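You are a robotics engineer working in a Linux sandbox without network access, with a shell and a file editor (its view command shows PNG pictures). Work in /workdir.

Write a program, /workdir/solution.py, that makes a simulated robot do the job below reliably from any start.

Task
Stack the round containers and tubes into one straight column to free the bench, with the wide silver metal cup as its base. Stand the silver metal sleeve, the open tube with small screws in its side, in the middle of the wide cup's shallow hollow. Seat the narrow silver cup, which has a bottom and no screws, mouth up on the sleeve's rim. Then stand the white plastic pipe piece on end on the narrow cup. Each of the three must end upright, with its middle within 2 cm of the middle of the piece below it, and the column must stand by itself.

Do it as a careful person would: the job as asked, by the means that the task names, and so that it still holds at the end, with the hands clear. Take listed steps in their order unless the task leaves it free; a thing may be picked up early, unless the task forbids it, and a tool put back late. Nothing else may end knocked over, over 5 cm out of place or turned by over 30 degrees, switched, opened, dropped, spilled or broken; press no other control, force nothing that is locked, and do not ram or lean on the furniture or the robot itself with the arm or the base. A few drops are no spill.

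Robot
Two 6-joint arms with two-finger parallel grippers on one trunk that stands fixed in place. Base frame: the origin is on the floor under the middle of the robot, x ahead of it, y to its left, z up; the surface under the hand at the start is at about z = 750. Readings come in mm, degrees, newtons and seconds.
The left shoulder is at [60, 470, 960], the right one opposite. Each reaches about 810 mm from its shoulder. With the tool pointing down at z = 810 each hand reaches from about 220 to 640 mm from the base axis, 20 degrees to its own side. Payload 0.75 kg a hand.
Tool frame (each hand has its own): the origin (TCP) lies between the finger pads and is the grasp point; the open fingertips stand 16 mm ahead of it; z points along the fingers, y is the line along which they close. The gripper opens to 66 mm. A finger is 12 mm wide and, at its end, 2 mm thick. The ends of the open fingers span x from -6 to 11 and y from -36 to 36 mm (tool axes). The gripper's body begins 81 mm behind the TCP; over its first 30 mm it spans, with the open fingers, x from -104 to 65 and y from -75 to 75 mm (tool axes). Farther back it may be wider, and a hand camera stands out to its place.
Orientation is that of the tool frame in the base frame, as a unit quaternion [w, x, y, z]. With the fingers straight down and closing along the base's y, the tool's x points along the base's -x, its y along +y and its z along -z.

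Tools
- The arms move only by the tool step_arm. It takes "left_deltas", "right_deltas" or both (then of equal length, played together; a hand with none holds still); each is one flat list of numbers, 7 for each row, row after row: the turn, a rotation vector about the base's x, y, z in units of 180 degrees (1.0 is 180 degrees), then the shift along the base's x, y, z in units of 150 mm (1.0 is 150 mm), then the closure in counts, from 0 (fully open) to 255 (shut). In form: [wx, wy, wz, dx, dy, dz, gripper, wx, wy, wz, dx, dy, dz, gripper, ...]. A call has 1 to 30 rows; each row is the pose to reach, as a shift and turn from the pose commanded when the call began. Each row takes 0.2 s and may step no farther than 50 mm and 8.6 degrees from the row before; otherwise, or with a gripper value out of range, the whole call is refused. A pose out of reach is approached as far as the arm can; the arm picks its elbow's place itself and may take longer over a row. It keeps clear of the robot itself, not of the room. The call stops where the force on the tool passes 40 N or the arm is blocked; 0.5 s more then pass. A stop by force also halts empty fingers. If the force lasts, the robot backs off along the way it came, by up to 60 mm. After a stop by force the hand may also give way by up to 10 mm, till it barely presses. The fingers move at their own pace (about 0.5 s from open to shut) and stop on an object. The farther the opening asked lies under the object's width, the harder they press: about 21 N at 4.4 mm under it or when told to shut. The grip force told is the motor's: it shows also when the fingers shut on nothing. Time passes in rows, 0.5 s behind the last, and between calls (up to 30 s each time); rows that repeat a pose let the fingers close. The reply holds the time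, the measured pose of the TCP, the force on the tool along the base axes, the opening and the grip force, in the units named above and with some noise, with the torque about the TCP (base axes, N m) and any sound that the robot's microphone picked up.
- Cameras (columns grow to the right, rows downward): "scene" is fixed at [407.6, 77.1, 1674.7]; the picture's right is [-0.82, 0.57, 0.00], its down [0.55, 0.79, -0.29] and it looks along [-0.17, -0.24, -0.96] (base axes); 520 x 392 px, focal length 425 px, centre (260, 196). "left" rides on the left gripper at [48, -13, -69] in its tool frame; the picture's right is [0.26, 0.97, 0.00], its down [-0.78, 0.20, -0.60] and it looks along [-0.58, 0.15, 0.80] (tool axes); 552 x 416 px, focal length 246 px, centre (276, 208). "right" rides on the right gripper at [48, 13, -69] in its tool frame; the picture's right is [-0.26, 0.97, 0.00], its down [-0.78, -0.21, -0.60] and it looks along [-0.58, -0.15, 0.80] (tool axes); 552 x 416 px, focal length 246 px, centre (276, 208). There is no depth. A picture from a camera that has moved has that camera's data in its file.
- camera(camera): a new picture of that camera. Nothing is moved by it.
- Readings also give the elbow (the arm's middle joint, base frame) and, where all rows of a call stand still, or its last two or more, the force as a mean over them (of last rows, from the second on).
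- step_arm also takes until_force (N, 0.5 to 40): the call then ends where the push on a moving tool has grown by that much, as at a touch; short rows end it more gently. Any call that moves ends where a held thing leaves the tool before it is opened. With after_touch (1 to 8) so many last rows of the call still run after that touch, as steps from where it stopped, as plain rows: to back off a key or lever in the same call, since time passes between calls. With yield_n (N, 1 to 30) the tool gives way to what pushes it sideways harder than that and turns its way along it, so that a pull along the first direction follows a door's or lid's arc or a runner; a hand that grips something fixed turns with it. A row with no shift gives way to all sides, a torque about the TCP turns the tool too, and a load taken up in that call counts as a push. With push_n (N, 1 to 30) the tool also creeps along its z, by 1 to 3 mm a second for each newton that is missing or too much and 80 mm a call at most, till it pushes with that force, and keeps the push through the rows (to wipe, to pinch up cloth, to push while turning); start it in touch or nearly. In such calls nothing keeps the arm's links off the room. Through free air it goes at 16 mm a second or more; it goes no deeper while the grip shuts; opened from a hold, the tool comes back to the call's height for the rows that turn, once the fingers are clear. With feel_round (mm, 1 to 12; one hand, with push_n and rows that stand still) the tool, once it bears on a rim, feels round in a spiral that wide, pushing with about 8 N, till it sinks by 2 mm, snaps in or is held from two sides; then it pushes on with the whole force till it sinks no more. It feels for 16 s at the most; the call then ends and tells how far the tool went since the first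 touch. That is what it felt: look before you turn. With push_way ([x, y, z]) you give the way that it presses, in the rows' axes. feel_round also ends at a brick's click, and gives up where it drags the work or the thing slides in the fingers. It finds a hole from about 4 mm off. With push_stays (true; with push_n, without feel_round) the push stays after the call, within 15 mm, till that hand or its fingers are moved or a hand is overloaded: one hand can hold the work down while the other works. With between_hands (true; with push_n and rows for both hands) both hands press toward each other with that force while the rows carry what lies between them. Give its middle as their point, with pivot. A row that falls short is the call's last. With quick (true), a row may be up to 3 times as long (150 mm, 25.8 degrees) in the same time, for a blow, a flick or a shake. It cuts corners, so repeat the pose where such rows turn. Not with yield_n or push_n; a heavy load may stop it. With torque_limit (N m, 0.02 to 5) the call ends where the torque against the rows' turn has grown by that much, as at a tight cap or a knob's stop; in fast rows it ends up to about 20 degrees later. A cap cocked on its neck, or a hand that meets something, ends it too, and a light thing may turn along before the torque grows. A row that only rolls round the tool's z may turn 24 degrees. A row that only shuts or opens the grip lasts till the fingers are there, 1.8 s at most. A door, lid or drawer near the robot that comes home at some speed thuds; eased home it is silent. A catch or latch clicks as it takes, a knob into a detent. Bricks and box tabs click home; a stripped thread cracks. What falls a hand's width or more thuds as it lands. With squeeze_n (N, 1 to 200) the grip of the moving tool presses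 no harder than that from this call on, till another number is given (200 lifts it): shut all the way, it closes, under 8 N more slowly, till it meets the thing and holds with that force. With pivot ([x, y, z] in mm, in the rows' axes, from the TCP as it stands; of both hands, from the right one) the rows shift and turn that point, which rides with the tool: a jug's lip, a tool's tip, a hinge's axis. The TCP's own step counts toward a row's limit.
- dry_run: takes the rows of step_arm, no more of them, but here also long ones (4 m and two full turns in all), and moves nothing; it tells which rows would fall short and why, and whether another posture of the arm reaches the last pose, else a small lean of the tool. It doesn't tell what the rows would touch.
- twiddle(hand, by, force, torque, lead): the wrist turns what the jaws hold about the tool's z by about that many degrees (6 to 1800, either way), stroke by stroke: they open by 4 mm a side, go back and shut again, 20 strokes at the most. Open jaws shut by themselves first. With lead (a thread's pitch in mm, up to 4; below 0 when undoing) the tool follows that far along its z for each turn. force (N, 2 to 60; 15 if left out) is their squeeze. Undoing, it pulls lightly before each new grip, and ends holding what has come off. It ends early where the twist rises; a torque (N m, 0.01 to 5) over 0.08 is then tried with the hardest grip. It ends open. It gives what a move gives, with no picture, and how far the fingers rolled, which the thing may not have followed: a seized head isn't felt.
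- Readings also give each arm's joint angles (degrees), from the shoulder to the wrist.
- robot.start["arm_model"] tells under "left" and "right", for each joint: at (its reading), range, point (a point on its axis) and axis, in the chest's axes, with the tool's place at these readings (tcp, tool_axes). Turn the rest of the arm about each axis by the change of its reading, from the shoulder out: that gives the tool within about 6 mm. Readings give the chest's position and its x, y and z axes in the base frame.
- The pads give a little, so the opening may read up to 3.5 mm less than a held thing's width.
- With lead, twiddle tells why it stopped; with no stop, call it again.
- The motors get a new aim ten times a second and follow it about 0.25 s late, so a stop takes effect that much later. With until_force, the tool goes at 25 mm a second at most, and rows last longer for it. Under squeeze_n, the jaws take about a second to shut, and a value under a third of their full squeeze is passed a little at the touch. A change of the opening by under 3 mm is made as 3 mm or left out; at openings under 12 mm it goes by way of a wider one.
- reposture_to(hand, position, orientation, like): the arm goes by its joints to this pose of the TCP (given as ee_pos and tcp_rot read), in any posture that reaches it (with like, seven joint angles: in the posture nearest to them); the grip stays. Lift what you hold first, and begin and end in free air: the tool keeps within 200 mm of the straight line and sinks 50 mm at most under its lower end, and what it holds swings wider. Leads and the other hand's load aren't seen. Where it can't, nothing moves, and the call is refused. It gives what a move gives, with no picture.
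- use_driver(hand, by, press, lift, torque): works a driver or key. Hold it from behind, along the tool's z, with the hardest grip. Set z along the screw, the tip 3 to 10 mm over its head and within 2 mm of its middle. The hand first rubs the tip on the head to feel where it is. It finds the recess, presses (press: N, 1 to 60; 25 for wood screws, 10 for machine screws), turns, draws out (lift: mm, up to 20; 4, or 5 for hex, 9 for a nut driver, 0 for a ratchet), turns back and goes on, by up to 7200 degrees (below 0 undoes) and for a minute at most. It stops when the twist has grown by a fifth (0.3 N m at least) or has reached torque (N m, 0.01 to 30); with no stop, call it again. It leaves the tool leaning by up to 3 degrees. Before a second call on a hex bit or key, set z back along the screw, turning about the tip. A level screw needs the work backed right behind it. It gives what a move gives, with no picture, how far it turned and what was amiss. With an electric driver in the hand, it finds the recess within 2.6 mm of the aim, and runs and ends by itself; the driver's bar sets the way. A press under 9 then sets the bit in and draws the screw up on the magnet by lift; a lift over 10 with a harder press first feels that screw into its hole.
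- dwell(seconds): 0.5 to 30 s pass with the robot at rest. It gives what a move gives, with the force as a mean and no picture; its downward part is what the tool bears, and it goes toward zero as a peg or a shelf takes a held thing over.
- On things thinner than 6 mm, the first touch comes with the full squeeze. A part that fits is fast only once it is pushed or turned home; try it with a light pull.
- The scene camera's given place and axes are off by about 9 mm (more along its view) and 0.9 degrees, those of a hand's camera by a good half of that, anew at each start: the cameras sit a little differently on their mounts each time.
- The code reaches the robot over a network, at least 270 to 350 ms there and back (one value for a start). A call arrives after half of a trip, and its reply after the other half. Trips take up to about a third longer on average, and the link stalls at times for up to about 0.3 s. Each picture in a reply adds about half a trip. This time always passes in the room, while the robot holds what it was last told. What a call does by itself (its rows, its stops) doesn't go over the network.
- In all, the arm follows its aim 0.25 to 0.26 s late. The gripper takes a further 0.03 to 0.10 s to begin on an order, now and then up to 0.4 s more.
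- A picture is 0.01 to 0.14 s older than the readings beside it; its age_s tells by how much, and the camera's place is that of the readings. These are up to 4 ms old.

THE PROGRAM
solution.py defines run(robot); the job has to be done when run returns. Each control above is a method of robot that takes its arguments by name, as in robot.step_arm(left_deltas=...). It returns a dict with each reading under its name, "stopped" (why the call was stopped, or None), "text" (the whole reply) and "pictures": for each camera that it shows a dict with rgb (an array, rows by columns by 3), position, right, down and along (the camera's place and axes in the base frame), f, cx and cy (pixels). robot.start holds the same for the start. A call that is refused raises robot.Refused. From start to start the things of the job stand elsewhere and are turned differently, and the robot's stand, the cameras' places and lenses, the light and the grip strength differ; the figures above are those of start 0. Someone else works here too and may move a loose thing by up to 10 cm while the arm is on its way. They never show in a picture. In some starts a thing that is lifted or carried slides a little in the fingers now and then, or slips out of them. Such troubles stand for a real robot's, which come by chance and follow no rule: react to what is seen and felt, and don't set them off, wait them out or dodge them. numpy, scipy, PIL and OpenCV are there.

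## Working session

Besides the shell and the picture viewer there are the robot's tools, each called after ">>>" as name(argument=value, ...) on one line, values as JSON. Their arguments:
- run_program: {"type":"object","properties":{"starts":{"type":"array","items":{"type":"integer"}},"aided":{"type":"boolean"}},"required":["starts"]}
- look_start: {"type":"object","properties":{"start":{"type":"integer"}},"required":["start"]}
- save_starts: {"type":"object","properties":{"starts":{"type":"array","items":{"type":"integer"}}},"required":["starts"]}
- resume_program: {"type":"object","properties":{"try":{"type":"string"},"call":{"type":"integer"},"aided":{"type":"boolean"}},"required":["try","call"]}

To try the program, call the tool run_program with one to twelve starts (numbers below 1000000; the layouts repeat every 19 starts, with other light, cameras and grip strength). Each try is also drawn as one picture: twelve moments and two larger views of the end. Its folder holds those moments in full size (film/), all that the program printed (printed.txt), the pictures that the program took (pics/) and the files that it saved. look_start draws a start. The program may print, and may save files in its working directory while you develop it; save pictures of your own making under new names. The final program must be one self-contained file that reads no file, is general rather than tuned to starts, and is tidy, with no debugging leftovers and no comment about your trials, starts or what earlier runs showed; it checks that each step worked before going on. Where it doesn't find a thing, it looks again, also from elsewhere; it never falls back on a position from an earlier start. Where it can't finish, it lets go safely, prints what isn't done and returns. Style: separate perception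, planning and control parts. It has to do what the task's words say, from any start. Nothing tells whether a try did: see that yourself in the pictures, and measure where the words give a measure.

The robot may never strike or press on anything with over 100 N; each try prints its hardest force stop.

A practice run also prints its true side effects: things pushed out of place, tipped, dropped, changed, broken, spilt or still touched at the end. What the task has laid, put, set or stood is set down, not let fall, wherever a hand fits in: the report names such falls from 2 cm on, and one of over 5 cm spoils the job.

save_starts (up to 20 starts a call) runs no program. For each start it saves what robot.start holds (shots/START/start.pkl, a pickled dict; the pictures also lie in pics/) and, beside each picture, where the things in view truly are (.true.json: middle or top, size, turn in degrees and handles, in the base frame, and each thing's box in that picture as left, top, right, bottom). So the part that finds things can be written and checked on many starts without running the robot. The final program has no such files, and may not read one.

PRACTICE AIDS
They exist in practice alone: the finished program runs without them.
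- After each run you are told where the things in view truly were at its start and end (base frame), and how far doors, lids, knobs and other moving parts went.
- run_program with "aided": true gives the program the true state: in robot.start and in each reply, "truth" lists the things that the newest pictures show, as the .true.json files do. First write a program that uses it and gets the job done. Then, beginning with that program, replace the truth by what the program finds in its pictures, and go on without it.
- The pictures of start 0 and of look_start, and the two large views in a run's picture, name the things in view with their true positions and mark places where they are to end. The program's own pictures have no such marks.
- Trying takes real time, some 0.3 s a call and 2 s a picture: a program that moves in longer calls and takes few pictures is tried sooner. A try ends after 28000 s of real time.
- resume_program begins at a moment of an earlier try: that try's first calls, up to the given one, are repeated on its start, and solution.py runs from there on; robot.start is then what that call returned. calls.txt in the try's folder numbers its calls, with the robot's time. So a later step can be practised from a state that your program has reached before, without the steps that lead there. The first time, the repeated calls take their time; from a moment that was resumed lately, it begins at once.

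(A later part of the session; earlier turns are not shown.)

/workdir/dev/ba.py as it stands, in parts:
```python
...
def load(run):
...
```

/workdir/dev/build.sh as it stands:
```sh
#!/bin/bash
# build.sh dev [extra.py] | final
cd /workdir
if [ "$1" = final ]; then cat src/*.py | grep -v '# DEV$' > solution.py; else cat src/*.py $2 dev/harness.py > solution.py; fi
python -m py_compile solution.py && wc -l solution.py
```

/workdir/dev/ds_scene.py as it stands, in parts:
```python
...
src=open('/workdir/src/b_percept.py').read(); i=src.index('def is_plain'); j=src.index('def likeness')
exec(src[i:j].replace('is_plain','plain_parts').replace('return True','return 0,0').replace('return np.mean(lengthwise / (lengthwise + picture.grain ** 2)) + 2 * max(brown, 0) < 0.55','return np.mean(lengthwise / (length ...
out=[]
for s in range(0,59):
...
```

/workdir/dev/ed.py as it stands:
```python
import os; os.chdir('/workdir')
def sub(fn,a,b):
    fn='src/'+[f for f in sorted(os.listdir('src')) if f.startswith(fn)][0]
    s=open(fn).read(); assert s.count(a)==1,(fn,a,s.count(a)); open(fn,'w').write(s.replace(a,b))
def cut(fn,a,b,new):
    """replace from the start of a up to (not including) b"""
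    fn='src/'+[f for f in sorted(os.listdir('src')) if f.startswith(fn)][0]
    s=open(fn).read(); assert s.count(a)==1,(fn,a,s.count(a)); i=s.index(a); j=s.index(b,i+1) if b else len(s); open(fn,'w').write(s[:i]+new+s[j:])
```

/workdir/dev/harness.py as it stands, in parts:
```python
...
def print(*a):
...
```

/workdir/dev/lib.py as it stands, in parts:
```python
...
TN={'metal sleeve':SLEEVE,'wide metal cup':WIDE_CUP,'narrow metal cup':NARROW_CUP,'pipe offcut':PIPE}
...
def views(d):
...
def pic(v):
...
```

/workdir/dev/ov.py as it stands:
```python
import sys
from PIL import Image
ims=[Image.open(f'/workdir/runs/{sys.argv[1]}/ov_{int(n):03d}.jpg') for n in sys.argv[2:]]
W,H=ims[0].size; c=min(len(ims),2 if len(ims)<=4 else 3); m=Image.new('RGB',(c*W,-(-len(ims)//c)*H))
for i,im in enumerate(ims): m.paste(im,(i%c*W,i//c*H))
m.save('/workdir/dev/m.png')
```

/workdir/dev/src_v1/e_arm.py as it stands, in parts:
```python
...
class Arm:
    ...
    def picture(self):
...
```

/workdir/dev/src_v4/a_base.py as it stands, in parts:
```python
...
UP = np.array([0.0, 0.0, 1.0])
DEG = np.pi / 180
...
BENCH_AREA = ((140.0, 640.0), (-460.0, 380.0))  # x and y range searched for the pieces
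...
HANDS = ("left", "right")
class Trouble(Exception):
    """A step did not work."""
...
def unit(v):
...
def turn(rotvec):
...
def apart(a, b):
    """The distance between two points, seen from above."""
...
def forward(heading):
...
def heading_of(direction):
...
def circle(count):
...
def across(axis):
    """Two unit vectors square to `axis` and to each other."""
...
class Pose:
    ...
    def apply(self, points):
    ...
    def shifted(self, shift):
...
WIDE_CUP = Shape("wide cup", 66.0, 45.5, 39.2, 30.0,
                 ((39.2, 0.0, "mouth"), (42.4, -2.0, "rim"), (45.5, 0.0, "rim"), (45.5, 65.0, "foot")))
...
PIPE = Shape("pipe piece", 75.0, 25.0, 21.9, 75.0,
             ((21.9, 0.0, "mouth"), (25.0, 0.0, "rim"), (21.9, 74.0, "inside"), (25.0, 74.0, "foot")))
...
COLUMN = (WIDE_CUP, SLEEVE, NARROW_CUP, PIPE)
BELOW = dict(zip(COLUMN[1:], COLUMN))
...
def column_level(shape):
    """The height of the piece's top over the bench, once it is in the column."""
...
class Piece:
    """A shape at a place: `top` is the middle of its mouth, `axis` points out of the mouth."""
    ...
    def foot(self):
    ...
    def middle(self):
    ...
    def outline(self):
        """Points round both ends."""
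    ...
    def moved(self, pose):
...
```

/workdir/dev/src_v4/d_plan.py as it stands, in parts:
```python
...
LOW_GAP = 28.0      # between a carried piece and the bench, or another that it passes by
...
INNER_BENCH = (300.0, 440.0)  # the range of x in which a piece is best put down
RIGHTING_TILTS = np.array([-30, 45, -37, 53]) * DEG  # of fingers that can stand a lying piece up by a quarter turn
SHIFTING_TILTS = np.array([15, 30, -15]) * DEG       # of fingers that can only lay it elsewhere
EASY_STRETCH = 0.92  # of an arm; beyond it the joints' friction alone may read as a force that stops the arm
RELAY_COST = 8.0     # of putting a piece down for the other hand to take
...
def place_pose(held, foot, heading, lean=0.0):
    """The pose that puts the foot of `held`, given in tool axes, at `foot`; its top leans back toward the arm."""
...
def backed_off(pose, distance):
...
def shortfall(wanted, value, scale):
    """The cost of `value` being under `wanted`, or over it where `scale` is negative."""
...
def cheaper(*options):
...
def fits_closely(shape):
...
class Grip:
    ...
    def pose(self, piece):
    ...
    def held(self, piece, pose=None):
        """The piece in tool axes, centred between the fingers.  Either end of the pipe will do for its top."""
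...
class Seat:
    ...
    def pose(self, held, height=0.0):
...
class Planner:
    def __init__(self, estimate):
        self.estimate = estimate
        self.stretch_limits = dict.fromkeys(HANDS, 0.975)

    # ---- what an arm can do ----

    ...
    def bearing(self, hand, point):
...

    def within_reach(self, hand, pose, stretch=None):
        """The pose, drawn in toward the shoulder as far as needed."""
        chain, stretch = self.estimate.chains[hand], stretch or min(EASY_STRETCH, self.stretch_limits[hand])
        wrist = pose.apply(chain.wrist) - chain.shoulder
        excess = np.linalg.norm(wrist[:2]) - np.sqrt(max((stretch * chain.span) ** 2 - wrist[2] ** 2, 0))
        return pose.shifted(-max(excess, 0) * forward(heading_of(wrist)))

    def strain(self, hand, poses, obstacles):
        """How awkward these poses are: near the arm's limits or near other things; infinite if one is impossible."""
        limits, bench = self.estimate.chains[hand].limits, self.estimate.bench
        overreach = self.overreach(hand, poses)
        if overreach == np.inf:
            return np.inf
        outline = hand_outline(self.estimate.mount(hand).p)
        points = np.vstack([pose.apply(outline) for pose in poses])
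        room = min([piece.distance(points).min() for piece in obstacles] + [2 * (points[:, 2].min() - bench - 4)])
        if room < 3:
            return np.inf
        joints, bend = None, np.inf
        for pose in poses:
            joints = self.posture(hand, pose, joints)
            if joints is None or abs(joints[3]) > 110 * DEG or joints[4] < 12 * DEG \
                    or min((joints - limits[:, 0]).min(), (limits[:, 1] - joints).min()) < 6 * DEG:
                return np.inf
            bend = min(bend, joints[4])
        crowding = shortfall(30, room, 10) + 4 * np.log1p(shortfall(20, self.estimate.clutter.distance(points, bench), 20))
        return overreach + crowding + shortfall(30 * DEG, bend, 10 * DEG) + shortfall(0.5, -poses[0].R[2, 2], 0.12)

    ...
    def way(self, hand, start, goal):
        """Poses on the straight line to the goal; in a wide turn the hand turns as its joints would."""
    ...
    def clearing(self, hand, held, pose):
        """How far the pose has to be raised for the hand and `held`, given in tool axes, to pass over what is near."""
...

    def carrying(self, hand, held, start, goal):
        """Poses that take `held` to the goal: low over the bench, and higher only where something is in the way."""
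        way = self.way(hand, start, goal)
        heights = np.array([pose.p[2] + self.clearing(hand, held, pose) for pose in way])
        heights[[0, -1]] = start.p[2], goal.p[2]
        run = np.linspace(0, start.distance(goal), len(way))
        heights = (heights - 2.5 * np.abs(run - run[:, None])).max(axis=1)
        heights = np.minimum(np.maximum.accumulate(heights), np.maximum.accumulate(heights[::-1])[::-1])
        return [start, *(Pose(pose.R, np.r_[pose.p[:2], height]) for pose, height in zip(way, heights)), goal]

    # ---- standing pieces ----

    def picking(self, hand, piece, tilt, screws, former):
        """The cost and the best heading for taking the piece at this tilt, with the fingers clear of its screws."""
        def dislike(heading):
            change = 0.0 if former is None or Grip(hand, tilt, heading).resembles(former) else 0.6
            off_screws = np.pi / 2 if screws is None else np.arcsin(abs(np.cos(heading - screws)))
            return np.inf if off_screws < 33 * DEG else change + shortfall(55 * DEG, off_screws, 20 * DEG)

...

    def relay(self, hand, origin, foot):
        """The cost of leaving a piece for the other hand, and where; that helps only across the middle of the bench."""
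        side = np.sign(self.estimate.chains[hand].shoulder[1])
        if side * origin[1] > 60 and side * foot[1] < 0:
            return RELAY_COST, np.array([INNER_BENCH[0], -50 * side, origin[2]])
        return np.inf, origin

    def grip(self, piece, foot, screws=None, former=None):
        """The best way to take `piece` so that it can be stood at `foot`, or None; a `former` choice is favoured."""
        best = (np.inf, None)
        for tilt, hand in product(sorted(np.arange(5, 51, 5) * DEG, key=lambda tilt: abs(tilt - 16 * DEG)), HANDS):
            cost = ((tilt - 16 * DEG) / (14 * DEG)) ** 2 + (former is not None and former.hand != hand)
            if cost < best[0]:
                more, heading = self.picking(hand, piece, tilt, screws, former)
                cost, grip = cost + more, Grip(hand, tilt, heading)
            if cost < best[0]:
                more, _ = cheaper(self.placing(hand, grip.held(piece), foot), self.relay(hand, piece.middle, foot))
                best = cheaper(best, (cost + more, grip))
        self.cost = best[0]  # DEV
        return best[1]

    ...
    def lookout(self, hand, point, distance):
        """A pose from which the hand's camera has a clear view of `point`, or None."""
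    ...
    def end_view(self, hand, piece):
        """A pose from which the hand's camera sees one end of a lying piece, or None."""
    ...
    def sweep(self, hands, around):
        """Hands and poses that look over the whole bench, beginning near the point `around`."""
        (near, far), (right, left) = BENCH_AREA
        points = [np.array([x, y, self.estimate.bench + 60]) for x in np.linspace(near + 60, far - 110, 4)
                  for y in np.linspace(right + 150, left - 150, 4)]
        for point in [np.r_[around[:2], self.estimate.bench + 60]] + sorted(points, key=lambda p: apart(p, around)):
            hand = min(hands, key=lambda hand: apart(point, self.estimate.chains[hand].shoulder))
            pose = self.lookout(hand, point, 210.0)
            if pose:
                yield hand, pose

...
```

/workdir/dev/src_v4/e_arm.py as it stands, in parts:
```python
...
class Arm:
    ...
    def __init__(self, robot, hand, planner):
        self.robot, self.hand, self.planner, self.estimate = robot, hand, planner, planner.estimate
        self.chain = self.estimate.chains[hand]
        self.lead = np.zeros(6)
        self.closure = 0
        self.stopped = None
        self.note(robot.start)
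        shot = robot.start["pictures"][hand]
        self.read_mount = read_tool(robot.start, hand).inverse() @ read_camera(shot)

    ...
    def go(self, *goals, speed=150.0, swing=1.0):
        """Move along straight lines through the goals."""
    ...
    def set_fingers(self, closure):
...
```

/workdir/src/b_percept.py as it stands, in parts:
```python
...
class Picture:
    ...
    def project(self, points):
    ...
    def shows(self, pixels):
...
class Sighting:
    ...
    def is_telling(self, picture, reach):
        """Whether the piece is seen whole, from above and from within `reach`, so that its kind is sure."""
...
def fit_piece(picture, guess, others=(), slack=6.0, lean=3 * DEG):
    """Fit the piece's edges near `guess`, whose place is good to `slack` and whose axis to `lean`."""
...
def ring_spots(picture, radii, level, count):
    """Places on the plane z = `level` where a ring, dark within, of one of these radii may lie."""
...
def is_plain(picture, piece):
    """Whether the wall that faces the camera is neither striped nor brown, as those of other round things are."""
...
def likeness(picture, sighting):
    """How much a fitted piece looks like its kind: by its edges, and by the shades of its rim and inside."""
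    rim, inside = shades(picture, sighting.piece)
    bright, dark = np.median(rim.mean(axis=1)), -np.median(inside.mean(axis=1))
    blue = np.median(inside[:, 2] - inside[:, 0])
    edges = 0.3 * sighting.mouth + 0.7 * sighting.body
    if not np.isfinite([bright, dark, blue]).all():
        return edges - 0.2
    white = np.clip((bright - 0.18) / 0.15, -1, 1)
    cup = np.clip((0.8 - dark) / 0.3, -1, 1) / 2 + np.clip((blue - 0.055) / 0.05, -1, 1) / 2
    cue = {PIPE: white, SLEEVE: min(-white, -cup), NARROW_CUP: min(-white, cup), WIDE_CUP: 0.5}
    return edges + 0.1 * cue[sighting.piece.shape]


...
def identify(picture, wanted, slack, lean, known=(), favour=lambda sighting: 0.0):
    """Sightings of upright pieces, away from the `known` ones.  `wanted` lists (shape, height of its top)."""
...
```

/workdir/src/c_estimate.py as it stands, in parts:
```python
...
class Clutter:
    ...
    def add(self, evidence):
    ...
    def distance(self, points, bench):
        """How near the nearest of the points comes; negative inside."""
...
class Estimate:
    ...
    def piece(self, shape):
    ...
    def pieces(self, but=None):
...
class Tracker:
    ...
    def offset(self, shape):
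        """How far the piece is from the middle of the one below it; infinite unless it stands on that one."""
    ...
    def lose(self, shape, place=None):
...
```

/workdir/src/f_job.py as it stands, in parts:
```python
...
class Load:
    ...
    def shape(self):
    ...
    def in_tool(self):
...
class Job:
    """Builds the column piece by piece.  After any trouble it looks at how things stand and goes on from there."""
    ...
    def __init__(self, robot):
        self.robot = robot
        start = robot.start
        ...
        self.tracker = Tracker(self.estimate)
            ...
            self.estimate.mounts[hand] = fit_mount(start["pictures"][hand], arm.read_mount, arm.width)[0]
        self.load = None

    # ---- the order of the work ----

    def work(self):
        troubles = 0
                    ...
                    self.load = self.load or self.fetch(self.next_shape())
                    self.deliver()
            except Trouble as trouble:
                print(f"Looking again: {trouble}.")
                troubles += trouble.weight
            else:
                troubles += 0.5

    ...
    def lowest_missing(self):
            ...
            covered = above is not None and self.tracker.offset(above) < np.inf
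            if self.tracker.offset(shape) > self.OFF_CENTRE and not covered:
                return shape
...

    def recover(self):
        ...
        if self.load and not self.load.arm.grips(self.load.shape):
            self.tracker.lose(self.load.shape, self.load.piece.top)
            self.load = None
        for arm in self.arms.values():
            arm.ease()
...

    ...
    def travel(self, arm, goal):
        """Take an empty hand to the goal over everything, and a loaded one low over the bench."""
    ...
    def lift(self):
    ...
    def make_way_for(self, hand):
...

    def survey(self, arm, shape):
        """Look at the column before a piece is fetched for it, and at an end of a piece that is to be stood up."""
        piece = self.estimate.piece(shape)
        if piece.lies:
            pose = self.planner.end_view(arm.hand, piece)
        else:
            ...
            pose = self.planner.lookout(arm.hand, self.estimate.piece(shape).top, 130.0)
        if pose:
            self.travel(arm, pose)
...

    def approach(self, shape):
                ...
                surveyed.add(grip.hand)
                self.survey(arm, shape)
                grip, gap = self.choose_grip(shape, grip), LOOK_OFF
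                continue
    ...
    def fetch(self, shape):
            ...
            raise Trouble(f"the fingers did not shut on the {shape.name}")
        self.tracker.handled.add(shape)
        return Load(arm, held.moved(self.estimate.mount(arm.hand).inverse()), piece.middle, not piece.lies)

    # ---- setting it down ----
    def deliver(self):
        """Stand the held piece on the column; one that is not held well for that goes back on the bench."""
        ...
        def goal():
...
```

```bash
cd /workdir && export OMP_NUM_THREADS=1 OPENBLAS_NUM_THREADS=1 && cat > /tmp/e.py <<'EOF'
exec(open('/workdir/dev/ed.py').read())
sub('b','''    return np.mean(lengthwise / (lengthwise + picture.grain ** 2)) + 2 * max(brown, 0) < 0.55
''','''    resolved = min(np.linalg.norm(picture.project(piece.top) - picture.project(piece.foot)) / 25, 1.0) ** 2
    return resolved * np.mean(lengthwise / (lengthwise + picture.grain ** 2)) + 2 * max(brown, 0) < 0.55
''')
EOF
python /tmp/e.py && cat > dev/t_scan.py <<'EOF'
# replay hand-camera scans with nothing known: how often is a telling sighting of the wrong kind?
exec(open('/workdir/dev/lib.py').read())
import re,collections
part=int(sys.argv[1]); C=collections.Counter()
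dirs=[d for d in sorted(glob.glob('/workdir/runs/0*')) if os.path.basename(d)[:3] in sys.argv[2:]]
for d in dirs[part::2]:
    V=views(d); log=open(d+'/log.txt').read()
    ns=sorted({int(x) for x in re.findall(r'\[(\d+)\] (?:identify|find_fallen)',log)}&set(V))
    if len(ns)>16: ns=[ns[int(i)] for i in np.linspace(0,len(ns)-1,16)]
    for n in ns:
        v=V[n]; p=pic(v); T={TN[t['name']]:t for t in v['truth'] if t['name'] in TN}
        if v['held']: continue
        f=identify(p,[(sh,v['bench']+l) for sh in COLUMN for l in {sh.height,column_level(sh)}],10.,3*DEG)
        for sh,s in f.items():
            t=T.get(sh); ok=bool(t and t['tilt']<10 and np.linalg.norm(s.piece.middle-t['centre'])<45)
            tell=bool(s.is_telling(p,420)); C[ok,tell]+=1
            if tell and not ok: print(d[-12:],n,sh.name,s.piece.top,'m%.2f b%.2f like%.2f'%(s.mouth,s.body,likeness(p,s)),[(k.name,t['centre'],t['tilt']) for k,t in T.items() if apart(s.piece.top,np.array(t['centre']))<70])
        for sh,t in T.items():
            top=np.array(t['centre'])+[0,0,sh.height/2]; e=p.pose.p-top
            if sh not in f and t['tilt']<10 and np.linalg.norm(e)<min(380,1.8*e[2]) and p.shows(p.project(top+40*circle(8)@across(UP))).all() and not any(k is not sh and apart(top,np.array(u['centre']))<30 for k,u in T.items()):
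                C['missed']+=1; print(d[-12:],n,'missed',sh.name,'%.0f'%np.linalg.norm(e))
print(C)
EOF
(python dev/t_scan.py 0 018 019 020 > /tmp/s0.txt &  python dev/t_scan.py 1 018 019 020 > /tmp/s1.txt; wait); cat /tmp/s0.txt /tmp/s1.txt;  python dev/t_id.py
```

```text
s/020_start2 21 narrow cup [ 346.71 -131.51  794.56] m0.99 b0.58 like0.76 [('sleeve', [331.0, -159.0, 781.0], 0)]
s/020_start2 31 narrow cup [ 347.15 -133.81  793.24] m0.98 b0.61 like0.78 [('sleeve', [331.0, -159.0, 781.0], 0)]
s/020_start2 116 narrow cup [ 349.75 -135.53  793.32] m0.99 b0.59 like0.77 [('sleeve', [331.0, -159.0, 781.0], 0)]
Counter({(True, True): 145, (True, False): 85, (False, False): 19, (False, True): 3})
s/018_start5 84 missed narrow cup 298
Counter({(True, True): 149, (True, False): 69, (False, False): 15, 'missed': 1})
218 0 18
```

```bash
cd /workdir && python dev/ov.py 020_start2 21 116
```

```text
(no output)
```

View /workdir/dev/m.png

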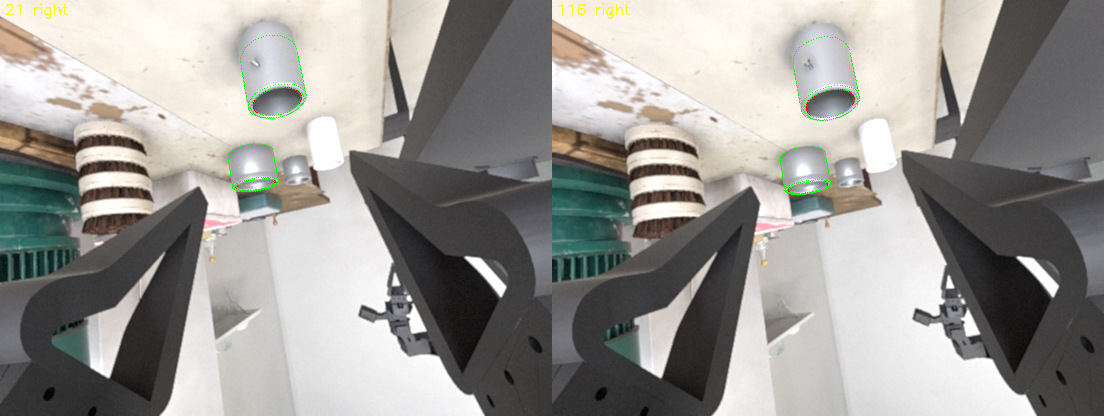

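```bash
cd /workdir && export OMP_NUM_THREADS=1 && cat > /tmp/q.py <<'EOF'
exec(open('/workdir/dev/lib.py').read())
V=views('/workdir/runs/020_start2')
for n in (21,31,116):
    v=V[n]; p=pic(v)
    for sh in COLUMN[1:]:
        level=v['bench']+sh.height
        for spot in ring_spots(p,sh.bore*np.array([.93,1,1.07]),level,6):
            g=fit_piece(p,Piece(sh,spot,UP),[],10.,3*DEG)
            if g and g.score>.4: 
                e=p.pose.p-g.piece.top
                print(n,sh.name,g.piece.top,'m%.2f b%.2f seen%.2f like%.2f'%(g.mouth,g.body,g.seen,likeness(p,g)),is_plain(p,g.piece),'dz %.1f'%(g.piece.top[2]-level),'%.0f %.2f'%(np.linalg.norm(e),np.linalg.norm(e)/e[2]))
EOF
python /tmp/q.py
```

```text
21 sleeve [ 339.86 -154.74  810.05] m0.99 b0.68 seen1.00 like0.71 True dz -1.9 255 1.94
21 sleeve [377.29   9.85 814.63] m0.66 b0.23 seen1.00 like0.27 True dz 2.6 407 3.21
21 narrow cup [ 346.71 -131.51  794.56] m0.99 b0.58 seen1.00 like0.76 True dz -7.4 284 1.93
21 narrow cup [ 583.29 -138.57  797.91] m0.79 b0.29 seen1.00 like0.34 False dz -4.1 406 2.82
21 narrow cup [386.61  46.24 801.13] m0.60 b0.25 seen1.00 like0.33 True dz -0.9 447 3.18
21 pipe piece [ 333.61 -173.52  821.39] m0.65 b0.44 seen1.00 like0.40 True dz -3.6 232 1.93
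21 pipe piece [369.23 -16.69 823.8 ] m0.66 b0.24 seen1.00 like0.27 True dz -1.2 378 3.21
31 sleeve [ 340.71 -157.03  808.35] m0.99 b0.65 seen1.00 like0.69 True dz -2.6 253 1.97
31 sleeve [ 549.93 -165.66  813.9 ] m0.58 b0.22 seen1.00 like0.43 False dz 2.9 357 2.90
31 narrow cup [ 347.15 -133.81  793.24] m0.98 b0.61 seen1.00 like0.78 True dz -7.7 282 1.96
31 narrow cup [ 586.23 -139.53  795.71] m0.58 b0.30 seen1.00 like0.28 False dz -5.2 405 2.87
31 pipe piece [ 334.6  -176.64  819.92] m0.65 b0.46 seen1.00 like0.42 True dz -4.0 230 1.96
31 pipe piece [369.09 -28.43 823.37] m0.64 b0.23 seen1.00 like0.26 True dz -0.6 368 3.23
31 pipe piece [503.2   72.63 828.04] m0.46 b0.38 seen1.00 like0.30 True dz 4.1 504 4.62
116 sleeve [ 342.86 -158.71  808.84] m0.99 b0.67 seen1.00 like0.70 True dz -1.6 252 1.93
116 sleeve [ 561.11 -163.1   810.59] m0.63 b0.20 seen1.00 like0.43 False dz 0.2 369 2.85
116 sleeve [382.55   7.29 811.99] m0.69 b0.21 seen1.00 like0.25 True dz 1.6 407 3.18
116 sleeve [508.44  70.3  808.35] m0.79 b0.37 seen1.00 like0.40 True dz -2.1 509 3.87
116 narrow cup [ 349.75 -135.53  793.32] m0.99 b0.59 seen1.00 like0.77 True dz -7.1 281 1.92
116 narrow cup [391.61  40.9  799.63] m0.61 b0.23 seen1.00 like0.33 True dz -0.8 444 3.17
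116 narrow cup [524.71 105.12 796.08] m0.83 b0.38 seen1.00 like0.61 True dz -4.4 549 3.82
116 pipe piece [ 337.09 -176.65  819.7 ] m0.73 b0.43 seen1.00 like0.42 True dz -3.7 231 1.92
116 pipe piece [371.8  -29.79 825.06] m0.62 b0.24 seen1.00 like0.25 True dz 1.6 366 3.19
116 pipe piece [ 596.94 -138.44  831.16] m0.56 b0.35 seen1.00 like0.31 False dz 7.7 404 3.72
```

```bash
cd /workdir && export OMP_NUM_THREADS=1 OPENBLAS_NUM_THREADS=1 && cat > /tmp/e.py <<'EOF'
exec(open('/workdir/dev/ed.py').read())
sub('b','''    cup = np.clip((0.8 - dark) / 0.3, -1, 1) / 2 + np.clip((blue - 0.055) / 0.05, -1, 1) / 2
''','''    cup = np.clip((0.8 - dark) / 0.3, -1, 1) / 2 + np.clip((blue - 0.055) / 0.05, -1, 1) / 2
    cup *= np.clip(4 * unit(picture.pose.p - sighting.piece.top)[2] - 2, 0, 1)  # a slanting view shows no bottom
''')
sub('d','''SHIFTING_TILTS = np.array([15, 30, -15]) * DEG       # of''','''SHIFTING_TILTS = np.array([15, 30, -15, 2, -2]) * DEG  # of''')
sub('d','''RIGHTING_TILTS = np.array([-30, 45, -37, 53]) * DEG  # of''','''RIGHTING_TILTS = np.array([-30, 45, -37, 53]) * DEG    # of''')
sub('d','''        self.stretch_limits = dict.fromkeys(HANDS, 0.975)
''','''        self.stretch_limits = dict.fromkeys(HANDS, 0.975)
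        self.blocked = []  # poses at which an open hand has been stopped
''')
sub('d','''        crowding = shortfall(30, room, 10) + 4 * np.log1p(shortfall(20, self.estimate.clutter.distance(points, bench), 20))
''','''        crowding = shortfall(30, room, 10) + min(shortfall(22, self.estimate.clutter.distance(points, bench), 9), 40)
        crowding += sum(40 * np.exp(-(min(map(spot.distance, poses)) / 70) ** 2) for spot in self.blocked)
''')
cut('d','    def carrying(self, hand, held, start, goal):','    # ---- standing pieces','''    def lifted(self, hand, held, way):
        """The way with its heights changed, so that `held` goes low over the bench and higher only over other pieces."""
        heights = np.array([pose.p[2] + self.clearing(hand, held, pose) for pose in way])
        heights[[0, -1]] = way[0].p[2], way[-1].p[2]
        run = np.linspace(0, way[0].distance(way[-1]), len(way))
        heights = (heights - 2.5 * np.abs(run - run[:, None])).max(axis=1)
        heights = np.minimum(np.maximum.accumulate(heights), np.maximum.accumulate(heights[::-1])[::-1])
        return [way[0], *(Pose(pose.R, np.r_[pose.p[:2], height]) for pose, height in zip(way, heights)), way[-1]]

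    def carrying(self, hand, held, start, goal):
        """Poses that take `held` to the goal, round other pieces rather than over them where there is room for that."""
        straight, best = self.way(hand, start, goal), (np.inf, None)
        bulge = np.sin(np.linspace(0, np.pi, len(straight)))[:, None] * forward(heading_of(goal.p - start.p) + np.pi / 2)
        near, far = np.sort([*INNER_BENCH, start.apply(held.foot)[0], goal.apply(held.foot)[0]])[[0, -1]]
        for bow in (0, 40, -40, 80, -80, 120, -120):
            path = self.lifted(hand, held, [pose.shifted(bow * shift) for pose, shift in zip(straight, bulge)])
            middles = np.array([pose.apply(held.middle) for pose in path])
            heights = middles[1:, 2] - held.shape.height / 2 - self.estimate.bench
            cost = np.linalg.norm(np.diff(middles, axis=0), axis=1) @ np.interp(heights, (40, 70), (1, 4))
            if bow and cost < best[0]:
                inside = near - 10 < middles[:, 0].min() and middles[:, 0].max() < far + 10
                cost += 40 + 30 * self.strain(hand, path[8:-8:4], ()) if inside else np.inf
            best = cheaper(best, (cost, path))
        return best[1]

''')
cut('d','    def relay(self, hand, origin, foot):','    def grip(self','''    def relay(self, hand, origin, foot):
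        """The cost of leaving a piece where both hands reach it, and that place; it suits best across the bench's middle."""
        side = np.sign(self.estimate.chains[hand].shoulder[1])
        halfway = np.array([INNER_BENCH[0], -50 * side, origin[2]])
        if side * origin[1] > 60 and side * foot[1] < 0:
            return RELAY_COST, halfway
        return 3 * RELAY_COST if apart(origin, halfway) > 60 else np.inf, halfway

''')
cut('d','        (near, far), (right, left) = BENCH_AREA','            hand = min(hands','''        (near, far), (right, left) = BENCH_AREA
        around = np.r_[np.clip(around[0] - 40, near + 50, far - 230), around[1], self.estimate.bench + 60]
        points = [np.array([x, y, around[2]]) for x in np.linspace(near + 50, far - 230, 3)
                  for y in np.linspace(right + 150, left - 150, 4)]
        for point in [around] + sorted(points, key=lambda point: apart(point, around)):
''')
sub('e','''            self.lead = np.zeros(6)
            raise''','''            self.lead = np.zeros(6)
            self.planner.blocked += [] if self.closure else [self.pose]
            raise''')
sub('f','''        self.load = None

    # ---- the order''','''        self.load = None
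        self.dropped = set()  # pieces that have to be set down again, wherever they have landed

    # ---- the order''')
sub('f','''                    self.deliver()
            except''','''                    self.deliver()
                else:
                    top = self.estimate.piece(PIPE).top
                    self.survey(self.make_way_for(self.planner.nearest_hand(top)), PIPE)
            except''')
sub('f','''            if self.tracker.offset(shape) > self.OFF_CENTRE and not covered:''','''            if (self.tracker.offset(shape) > self.OFF_CENTRE or shape in self.dropped) and not covered:''')
sub('f','''            self.tracker.lose(self.load.shape, self.load.piece.top)
''','''            self.tracker.lose(self.load.shape, self.load.piece.top)
            self.dropped |= set() if fits_closely(self.load.shape) else {self.load.shape}
''')
sub('f','''        self.tracker.handled.add(shape)
''','''        self.tracker.handled.add(shape)
        self.dropped.discard(shape)
''')
cut('f','    def survey(self, arm, shape):','        if pose:','''    def survey(self, arm, shape):
        """Look from some way off at the top of a standing piece, or at an end of a lying one."""
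        piece = self.estimate.piece(shape)
        pose = self.planner.end_view(arm.hand, piece) if piece.lies else self.planner.lookout(arm.hand, piece.top, 130.0)
''')
sub('f','''                self.survey(arm, shape)
                grip, gap''','''                self.survey(arm, shape if before.lies else BELOW[shape])
                grip, gap''')
sub('d','''            hand = min(hands, key=lambda hand: apart(point, self.estimate.chains[hand].shoulder))
''','''            hand = self.nearest_hand(point, hands)
''')
sub('d','''    def within_reach(self''','''    def nearest_hand(self, point, hands=HANDS):
        return min(hands, key=lambda hand: apart(point, self.estimate.chains[hand].shoulder))

    def within_reach(self''')
EOF
python /tmp/e.py && dev/build.sh dev && python dev/t_plan.py
```

```text
2021 solution.py
 0 W[314. -79.] | r t10 h   8,  47 c 0.5 s0.51,0.752 | l t25 h  -6, -55 c 1.3 s0.64,0.890 | l t30 h -42, -55 c 1.6 s0.83,0.900  0.7s 13
 1 W[401. -62.] | r t15 h  60,  40 c 1.0 s0.56,0.827 | l t30 h -69, -57 c 2.2 s0.72,0.902 | r t30 h  65,  30 c 2.1 s0.90,0.797  0.7s 13
 2 W[471.  69.] | r t40 h  79,  53 c 5.5 s0.51,0.919 | l t15 h -29, -44 c 0.3 s0.67,0.898 | l t25 h -38, -34 c 0.8 s0.70,0.882  0.9s 13
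 3 W[422. -20.] | r t20 h  88,  41 c 1.4 s0.54,0.870 | l t25 h -78, -54 c 1.7 s0.60,0.895 | l t30 h -17, -44 c 2.2 s0.66,0.907  0.8s 13
 4 W[289. -33.] | r t10 h  34,  52 c 0.5 s0.55,0.795 | l t15 h -34, -56 c 0.4 s0.64,0.866 | l t20 h -40, -56 c 0.5 s0.81,0.879  0.4s 13
 5 W[ 327. -122.] | r t15 h  34,  42 c 0.2 s0.65,0.680 | l t35 h -20, -66 c 2.8 s0.79,0.903 | r t10 h  37,  42 c 0.8 s0.89,0.768  0.6s 13
 6 W[480. -50.] | r t20 h  28,  45 c 0.3 s0.71,0.895 | l t40 h-104, -51 c 8.6 s0.88,0.907 | r t30 h  58,  25 c 1.9 s0.90,0.891  0.8s 13
 7 W[336. -51.] | r t10 h  38,  47 c 0.5 s0.60,0.808 | l t20 h -52, -52 c 0.7 s0.73,0.895 | l t25 h -11, -62 c 1.6 s0.56,0.904  0.5s 13
 8 W[249. -40.] | l t25 h -69, -60 c 1.4 s0.89,0.788 | l t15 h -34, -60 c 0.4 s0.69,0.852 | l t15 h -40, -60 c 0.4 s0.83,0.895  0.6s 13
 9 W[497. -16.] | r t30 h  77,  46 c 2.2 s0.65,0.895 | l t35 h  -9, -48 c 3.3 s0.55,0.910 | r t35 h  22,  36 c 3.7 s0.73,0.910  1.2s 13
10 W[454.  35.] | r t35 h  -7,  42 c 2.6 s0.44,0.888 | l t20 h -24, -38 c 0.8 s0.58,0.890 | l t25 h -51, -48 c 0.9 s0.83,0.899  0.7s 13
11 W[490. -73.] | r t20 h  20,  33 c 0.3 s0.69,0.883 | r t30 h  57,  33 c 1.5 s0.89,0.831 | r t25 h  19,  43 c 1.0 s0.67,0.897  0.5s 13
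12 W[336. -17.] | r t15 h  75,  49 c 1.2 s0.61,0.824 | l t20 h -47, -50 c 0.6 s0.89,0.848 | l t20 h -61, -50 c 0.6 s0.67,0.890  0.6s 13
13 W[ 382. -120.] | r t10 h  36,  37 c 0.5 s0.50,0.767 | r t30 h  36,  27 c 3.2 s0.90,0.666 | r t20 h  19,  37 c 1.2 s0.84,0.764  0.8s 13
14 W[340. -55.] | r t15 h  60,  46 c 1.0 s0.77,0.777 | l t20 h -30, -62 c 1.0 s0.66,0.902 | l t25 h -36, -62 c 1.5 s0.75,0.912  0.5s 13
15 W[447. -95.] | r t10 h  48,  34 c 0.5 s0.52,0.867 | l t45 h -74, -56 c 6.0 s0.75,0.909 | r t20 h  53,  34 c 0.4 s0.86,0.858  0.7s 13
16 W[456. -99.] | r t15 h  50,  33 c 0.3 s0.62,0.844 | l t10 h -30,   0 c 8.6 s0.67,1.142 | l t10 h -38,   0 c 8.3 s0.53,1.175  0.8s 13
17 W[447. -27.] | r t20 h   4,  39 c 1.3 s0.71,0.887 | l t30 h-103, -52 c 4.1 s0.86,0.899 | l t40 h -15, -32 c 3.9 s0.56,0.894  1.1s 13
18 W[300. -28.] | r t15 h  44,  51 c 0.4 s0.59,0.781 | l t15 h -17, -54 c 0.8 s0.52,0.866 | l t20 h -41, -54 c 0.5 s0.65,0.879  0.5s 13
```

```bash
cd /workdir && cat > dev/x_topple.py <<'EOF'

# development only: tip one piece over on the bench, to exercise the recovery
_deliver=Job.deliver; _tipped=[]
def _deliver2(self):
    load=self.load; arm=load.arm; P=self.planner; E=self.estimate
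    rng=np.random.default_rng(int(abs(sum(self.robot.start['pictures']['scene']['position']))*10))
    if _tipped or load.shape is not COLUMN[1+int(rng.integers(3))]: return _deliver(self)
    _tipped.append(1); self.lift(); w=E.piece(WIDE_CUP).top
    for i in range(300):
        spot=load.origin+rng.uniform(0,.9)*(w-load.origin)+rng.uniform(0,80)*forward(rng.uniform(0,6.28))
        if not 290<spot[0]<480 or any(apart(spot,o.middle)<o.spread+50 for o in E.pieces()): continue
        h=P.bearing(arm.hand,spot)+rng.uniform(-.8,.8); up=place_pose(load.in_tool,np.r_[spot[:2],E.bench+LOW_GAP],h)
        R=turn(55*DEG*forward(rng.uniform(0,6.28))); m=up.apply(load.in_tool.middle); pose=Pose(R,m-R@m)@up
        pose=pose.shifted((E.bench+22-load.in_tool.moved(pose).outline[:,2].min())*UP)
        if P.strain(arm.hand,[up,pose,backed_off(pose,50)],E.pieces())<2.5: break
    else: return _deliver(self)
    self.travel(arm,up); arm.go(pose,speed=80.); arm.set_fingers(0); arm.go(backed_off(arm.pose,50),speed=60.)
    raise Trouble(f'X tipped the {load.shape.name}')
Job.deliver=_deliver2
EOF
dev/build.sh dev
```

```text
2021 solution.py
```

>>> run_program(starts=[1,2,6,8,9,17], aided=true)

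```text
start 1: the program ran to its end; ended at 449 s after 217 calls; force stops 0; side effects: none; picture: runs/021_start1/film.png
truly, at the start (base frame, mm): metal sleeve middle [392.0, -281.0, 781.0], turned -166.0 degrees; wide metal cup middle [401.0, -62.0, 783.0], turned 145.0 degrees; narrow metal cup middle [464.0, 145.0, 776.0], turned -173.0 degrees; pipe offcut middle [329.0, 115.0, 787.0], turned 43.0 degrees; front set screw middle [383.0, -247.0, 790.0], turned to 0.0 degrees (shut 0.0, open 360.0); rough brush middle [596.0, -319.0, 911.0], turned 60.0 degrees; trimmed brush middle [586.0, -134.0, 869.0], turned 21.0 degrees; rough brush middle [594.0, -320.0, 865.0], turned 10.0 degrees; trimmed brush middle [585.0, -135.0, 835.0], turned -16.0 degrees; rough brush middle [592.0, -321.0, 819.0], turned -40.0 degrees; trimmed brush middle [586.0, -137.0, 801.0], turned -53.0 degrees; trimmed brush middle [585.0, -138.0, 767.0], turned -90.0 degrees; rough brush middle [589.0, -322.0, 773.0], turned -90.0 degrees
truly, at the end (base frame, mm): metal sleeve middle [401.0, -59.0, 817.0], turned 93.0 degrees; wide metal cup middle [401.0, -62.0, 783.0], turned 145.0 degrees; narrow metal cup middle [402.0, -57.0, 874.0], turned -163.0 degrees; pipe offcut middle [402.0, -57.0, 891.0], turned 7.0 degrees; rough brush middle [596.0, -319.0, 911.0], turned 60.0 degrees; rough brush middle [594.0, -320.0, 865.0], turned 10.0 degrees; rough brush middle [592.0, -321.0, 819.0], turned -40.0 degrees; cardboard sheet middle [520.0, 473.0, 752.0], turned -90.0 degrees; rear set screw middle [366.0, -61.0, 826.0], turned to 0.0 degrees (shut 0.0, open 360.0); rough brush middle [589.0, -322.0, 773.0], turned -90.0 degrees; fibre wad middle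 [543.0, -563.0, 754.0]
truly, parts that move: front set screw turns from 0 (shut) to 360 (open) degrees: 0 at the start, 0 to 0.2 on the way, 0.2 at the end; rear set screw turns from 0 (shut) to 360 (open) degrees: 0 at the start, 0 to 0 on the way, 0 at the end; clamp screw turns from 0 (shut) to 180 (open) degrees: 180 at the start, 180 to 180 on the way, 180 at the end
Looking again: the right arm was stopped (stopped in row 11 (right hand): the held thing left the tool; the commanded pose is now 
Looking again: the sleeve is not where it was.
Looking again: the wide cup is not where it was.
Looking again: the wide cup is not where it was.
Looking again: the wide cup is not where it was.
[99] TRUTH moved metal sleeve [314.0, -165.0, 781.0] [313.0, -232.0, 781.0] tilt 0
Looking again: the sleeve is not where it was.
The sleeve stands 2 mm from the middle of the wide cup.
The narrow cup stands 1 mm from the middle of the sleeve.
The pipe piece stands 2 mm from the middle of the narrow cup.
calls 217 clock 448.8 cpu 87

start 2: the program ran to its end; ended at 249 s after 132 calls; force stops 0; side effects: none; picture: runs/021_start2/film.png
truly, at the start (base frame, mm): metal sleeve middle [331.0, -159.0, 781.0], turned -176.0 degrees; wide metal cup middle [471.0, 69.0, 783.0], turned 176.0 degrees; narrow metal cup middle [414.0, 185.0, 776.0], turned -89.0 degrees; pipe offcut middle [321.0, 46.0, 787.0], turned 24.0 degrees; front set screw middle [328.0, -124.0, 790.0], turned to 0.0 degrees (shut 0.0, open 360.0); trimmed brush middle [586.0, -134.0, 869.0], turned 21.0 degrees; trimmed brush middle [585.0, -135.0, 835.0], turned -16.0 degrees; trimmed brush middle [586.0, -137.0, 801.0], turned -53.0 degrees; rough brush middle [596.0, -319.0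, 911.0], turned 60.0 degrees; rough brush middle [594.0, -320.0, 865.0], turned 10.0 degrees; trimmed brush middle [585.0, -138.0, 767.0], turned -90.0 degrees; rough brush middle [592.0, -321.0, 819.0], turned -40.0 degrees; rough brush middle [589.0, -322.0, 773.0], turned -90.0 degrees
truly, at the end (base frame, mm): metal sleeve middle [470.0, 70.0, 817.0], turned 158.0 degrees; wide metal cup middle [471.0, 69.0, 783.0], turned 176.0 degrees; narrow metal cup middle [472.0, 72.0, 874.0], turned -102.0 degrees; pipe offcut middle [471.0, 72.0, 891.0], turned 30.0 degrees; rough brush middle [596.0, -319.0, 911.0], turned 60.0 degrees; cardboard sheet middle [520.0, 473.0, 752.0], turned -90.0 degrees; rough brush middle [594.0, -320.0, 865.0], turned 10.0 degrees; rough brush middle [592.0, -321.0, 819.0], turned -40.0 degrees; front set screw middle [484.0, 103.0, 826.0], turned to 0.0 degrees (shut 0.0, open 360.0)
truly, parts that move: front set screw turns from 0 (shut) to 360 (open) degrees: 0 at the start, 0 to 0 on the way, 0 at the end; rear set screw turns from 0 (shut) to 360 (open) degrees: 0 at the start, 0 to 0 on the way, 0 at the end
Looking again: the pipe piece caught on the rim.
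The sleeve stands 1 mm from the middle of the wide cup.
The narrow cup stands 3 mm from the middle of the sleeve.
The pipe piece stands 1 mm from the middle of the narrow cup.
calls 132 clock 248.9 cpu 25

start 6: the program ran to its end; ended at 262 s after 144 calls; force stops 0; side effects: none; picture: runs/021_start6/film.png
truly, at the start (base frame, mm): metal sleeve middle [449.0, -161.0, 781.0], turned 140.0 degrees; wide metal cup middle [480.0, -50.0, 783.0], turned -90.0 degrees; narrow metal cup middle [484.0, 66.0, 776.0], turned 109.0 degrees; pipe offcut middle [396.0, 78.0, 787.0], turned -29.0 degrees; rear set screw middle [426.0, -188.0, 790.0], turned to 0.0 degrees (shut 0.0, open 360.0); trimmed brush middle [636.0, -184.0, 869.0], turned 21.0 degrees; trimmed brush middle [635.0, -185.0, 835.0], turned -16.0 degrees
truly, at the end (base frame, mm): metal sleeve middle [481.0, -51.0, 817.0], turned 147.0 degrees; wide metal cup middle [480.0, -50.0, 783.0], turned -90.0 degrees; narrow metal cup middle [484.0, -50.0, 874.0], turned 162.0 degrees; pipe offcut middle [484.0, -50.0, 891.0], turned -62.0 degrees; rough brush middle [646.0, -369.0, 911.0], turned 60.0 degrees; rough brush middle [644.0, -370.0, 865.0], turned 10.0 degrees; rear set screw middle [462.0, -80.0, 826.0], turned to 0.0 degrees (shut 0.0, open 360.0); cardboard sheet middle [570.0, 423.0, 752.0], turned -90.0 degrees
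truly, parts that move: rear set screw turns from 0 (shut) to 360 (open) degrees: 0 at the start, 0 to 0 on the way, 0 at the end; front set screw turns from 0 (shut) to 360 (open) degrees: 0 at the start, 0 to 0 on the way, 0 at the end; clamp screw turns from 0 (shut) to 180 (open) degrees: 180 at the start, 180 to 180 on the way, 180 at the end
Looking again: the narrow cup is not where it was.
[132] TRUTH moved narrow metal cup [480.0, -51.0, 874.0] [477.0, -54.0, 874.0] tilt 0
The sleeve stands 1 mm from the middle of the wide cup.
The narrow cup stands 1 mm from the middle of the sleeve.
The pipe piece stands 3 mm from the middle of the narrow cup.
calls 144 clock 261.8 cpu 28

start 8: the program ran to its end; ended at 248 s after 136 calls; force stops 0; side effects: none; picture: runs/021_start8/film.png
truly, at the start (base frame, mm): metal sleeve middle [381.0, -64.0, 781.0], turned -132.0 degrees; wide metal cup middle [249.0, -40.0, 783.0], turned -129.0 degrees; narrow metal cup middle [399.0, 146.0, 776.0], turned 24.0 degrees; pipe offcut middle [413.0, 46.0, 787.0], turned 44.0 degrees; rear set screw middle [407.0, -88.0, 790.0], turned to 0.0 degrees (shut 0.0, open 360.0); front set screw middle [355.0, -41.0, 790.0], turned to 0.0 degrees (shut 0.0, open 360.0); trimmed brush middle [536.0, -134.0, 869.0], turned 21.0 degrees; trimmed brush middle [535.0, -135.0, 835.0], turned -16.0 degrees; rough brush middle [546.0, -319.0, 911.0], turned 60.0 degrees; trimmed brush middle [536.0, -137.0, 801.0], turned -53.0 degrees; rough brush middle [544.0, -320.0, 865.0], turned 10.0 degrees; trimmed brush middle [535.0, -138.0, 767.0], turned -90.0 degrees; rough brush middle [542.0, -321.0, 819.0], turned -40.0 degrees; rough brush middle [539.0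, -322.0, 773.0], turned -90.0 degrees; packing strip middle [649.0, -71.0, 758.0], turned -90.0 degrees; small spanner middle [600.0, 318.0, 752.0], turned -89.0 degrees
truly, at the end (base frame, mm): metal sleeve middle [249.0, -39.0, 817.0], turned -74.0 degrees; wide metal cup middle [249.0, -40.0, 783.0], turned -129.0 degrees; narrow metal cup middle [249.0, -39.0, 874.0], turned -6.0 degrees; pipe offcut middle [249.0, -40.0, 891.0], turned 24.0 degrees; rough brush middle [546.0, -319.0, 911.0], turned 60.0 degrees; rough brush middle [544.0, -320.0, 865.0], turned 10.0 degrees; cardboard sheet middle [470.0, 473.0, 752.0], turned -90.0 degrees; rough brush middle [542.0, -321.0, 819.0], turned -40.0 degrees; rough brush middle [539.0, -322.0, 773.0], turned -90.0 degrees; front set screw middle [215.0, -49.0, 826.0], turned to 0.0 degrees (shut 0.0, open 360.0); fibre wad middle [493.0, -563.0, 754.0]; clamp screw middle [672.0, -287.0, 1052.0], turned to 180.0 degrees (shut 0.0, open 180.0); trimmed brush middle [536.0, -134.0, 869.0], turned 21.0 degrees; fibre wad middle [531.0, -522.0, 755.0]; fibre wad middle [483.0, -612.0, 754.0]; trimmed brush middle [535.0, -135.0, 835.0], turned -16.0 degrees
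truly, parts that move: rear set screw turns from 0 (shut) to 360 (open) degrees: 0 at the start, 0 to 0 on the way, 0 at the end; front set screw turns from 0 (shut) to 360 (open) degrees: 0 at the start, 0 to 0 on the way, 0 at the end; clamp screw turns from 0 (shut) to 180 (open) degrees: 180 at the start, 180 to 180 on the way, 180 at the end
Looking again: the left arm was stopped (stopped in row 3 (left hand): the held thing left the tool; the commanded pose is now the
[126] TRUTH moved narrow metal cup [249.0, -39.0, 874.0] [248.0, -35.0, 874.0] tilt 0
The sleeve stands 0 mm from the middle of the wide cup.
The narrow cup stands 1 mm from the middle of the sleeve.
The pipe piece stands 1 mm from the middle of the narrow cup.
calls 136 clock 247.5 cpu 24

start 9: the program ran to its end; ended at 232 s after 116 calls; force stops 0; side effects: none; picture: runs/021_start9/film.png
truly, at the start (base frame, mm): metal sleeve middle [431.0, -188.0, 781.0], turned 18.0 degrees; wide metal cup middle [497.0, -16.0, 783.0], turned 76.0 degrees; narrow metal cup middle [334.0, 160.0, 776.0], turned -108.0 degrees; pipe offcut middle [393.0, -48.0, 787.0], turned -2.0 degrees; rear set screw middle [420.0, -154.0, 790.0], turned to 0.0 degrees (shut 0.0, open 360.0); trimmed brush middle [636.0, -184.0, 869.0], turned 21.0 degrees; trimmed brush middle [635.0, -185.0, 835.0], turned -16.0 degrees; rough brush middle [646.0, -369.0, 911.0], turned 60.0 degrees; trimmed brush middle [636.0, -187.0, 801.0], turned -53.0 degrees; rough brush middle [644.0, -370.0, 865.0], turned 10.0 degrees
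truly, at the end (base frame, mm): metal sleeve middle [496.0, -17.0, 817.0], turned -23.0 degrees; wide metal cup middle [497.0, -16.0, 783.0], turned 76.0 degrees; narrow metal cup middle [495.0, -18.0, 874.0], turned -128.0 degrees; pipe offcut middle [496.0, -18.0, 891.0], turned 3.0 degrees; rough brush middle [646.0, -369.0, 911.0], turned 60.0 degrees; rough brush middle [644.0, -370.0, 865.0], turned 10.0 degrees; cardboard sheet middle [570.0, 423.0, 752.0], turned -90.0 degrees
truly, parts that move: rear set screw turns from 0 (shut) to 360 (open) degrees: 0 at the start, 0 to 0 on the way, 0 at the end; front set screw turns from 0 (shut) to 360 (open) degrees: 0 at the start, 0 to 0 on the way, 0 at the end; clamp screw turns from 0 (shut) to 180 (open) degrees: 180 at the start, 180 to 180 on the way, 180 at the end
[106] TRUTH moved narrow metal cup [494.0, -18.0, 874.0] [491.0, -21.0, 874.0] tilt 0
The sleeve stands 2 mm from the middle of the wide cup.
The narrow cup stands 0 mm from the middle of the sleeve.
The pipe piece stands 1 mm from the middle of the narrow cup.
calls 116 clock 231.4 cpu 27

start 17: the program ran to its end; ended at 242 s after 125 calls; force stops 0; side effects: none; picture: runs/021_start17/film.png
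truly, at the start (base frame, mm): metal sleeve middle [334.0, -92.0, 781.0], turned -128.0 degrees; wide metal cup middle [447.0, -27.0, 783.0], turned 172.0 degrees; narrow metal cup middle [472.0, 83.0, 776.0], turned -37.0 degrees; pipe offcut middle [375.0, 156.0, 787.0], turned -45.0 degrees; rear set screw middle [362.0, -114.0, 790.0], turned to 0.0 degrees (shut 0.0, open 360.0); front set screw middle [306.0, -70.0, 790.0], turned to 0.0 degrees (shut 0.0, open 360.0); trimmed brush middle [586.0, -184.0, 869.0], turned 21.0 degrees; trimmed brush middle [585.0, -185.0, 835.0], turned -16.0 degrees; trimmed brush middle [586.0, -187.0, 801.0], turned -53.0 degrees; trimmed brush middle [585.0, -188.0, 767.0], turned -90.0 degrees; rough brush middle [596.0, -369.0, 911.0], turned 60.0 degrees; rough brush middle [594.0, -370.0, 865.0], turned 10.0 degrees; rough brush middle [592.0, -371.0, 819.0], turned -40.0 degrees; packing strip middle [699.0, -121.0, 758.0], turned -90.0 degrees; rough brush middle [589.0, -372.0, 773.0], turned -90.0 degrees; cardboard sheet middle [520.0, 423.0, 752.0], turned -90.0 degrees
truly, at the end (base frame, mm): metal sleeve middle [447.0, -28.0, 817.0], turned -94.0 degrees; wide metal cup middle [447.0, -27.0, 783.0], turned 172.0 degrees; narrow metal cup middle [448.0, -28.0, 874.0], turned -76.0 degrees; pipe offcut middle [448.0, -28.0, 891.0], turned -82.0 degrees; rough brush middle [596.0, -369.0, 911.0], turned 60.0 degrees; rough brush middle [594.0, -370.0, 865.0], turned 10.0 degrees; cardboard sheet middle [520.0, 423.0, 752.0], turned -90.0 degrees; rough brush middle [592.0, -371.0, 819.0], turned -40.0 degrees; trimmed brush middle [586.0, -184.0, 869.0], turned 21.0 degrees; rough brush middle [589.0,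 -372.0, 773.0], turned -90.0 degrees
truly, parts that move: rear set screw turns from 0 (shut) to 360 (open) degrees: 0 at the start, 0 to 0 on the way, 0 at the end; front set screw turns from 0 (shut) to 360 (open) degrees: 0 at the start, 0 to 0 on the way, 0 at the end; clamp screw turns from 0 (shut) to 180 (open) degrees: 180 at the start, 180 to 180 on the way, 180 at the end
[9] TRUTH moved metal sleeve [334.0, -92.0, 781.0] [357.0, -44.0, 781.0] tilt 0
Looking again: the sleeve is not where it was.
The sleeve stands 2 mm from the middle of the wide cup.
The narrow cup stands 1 mm from the middle of the sleeve.
The pipe piece stands 1 mm from the middle of the narrow cup.
calls 125 clock 241.4 cpu 29
```

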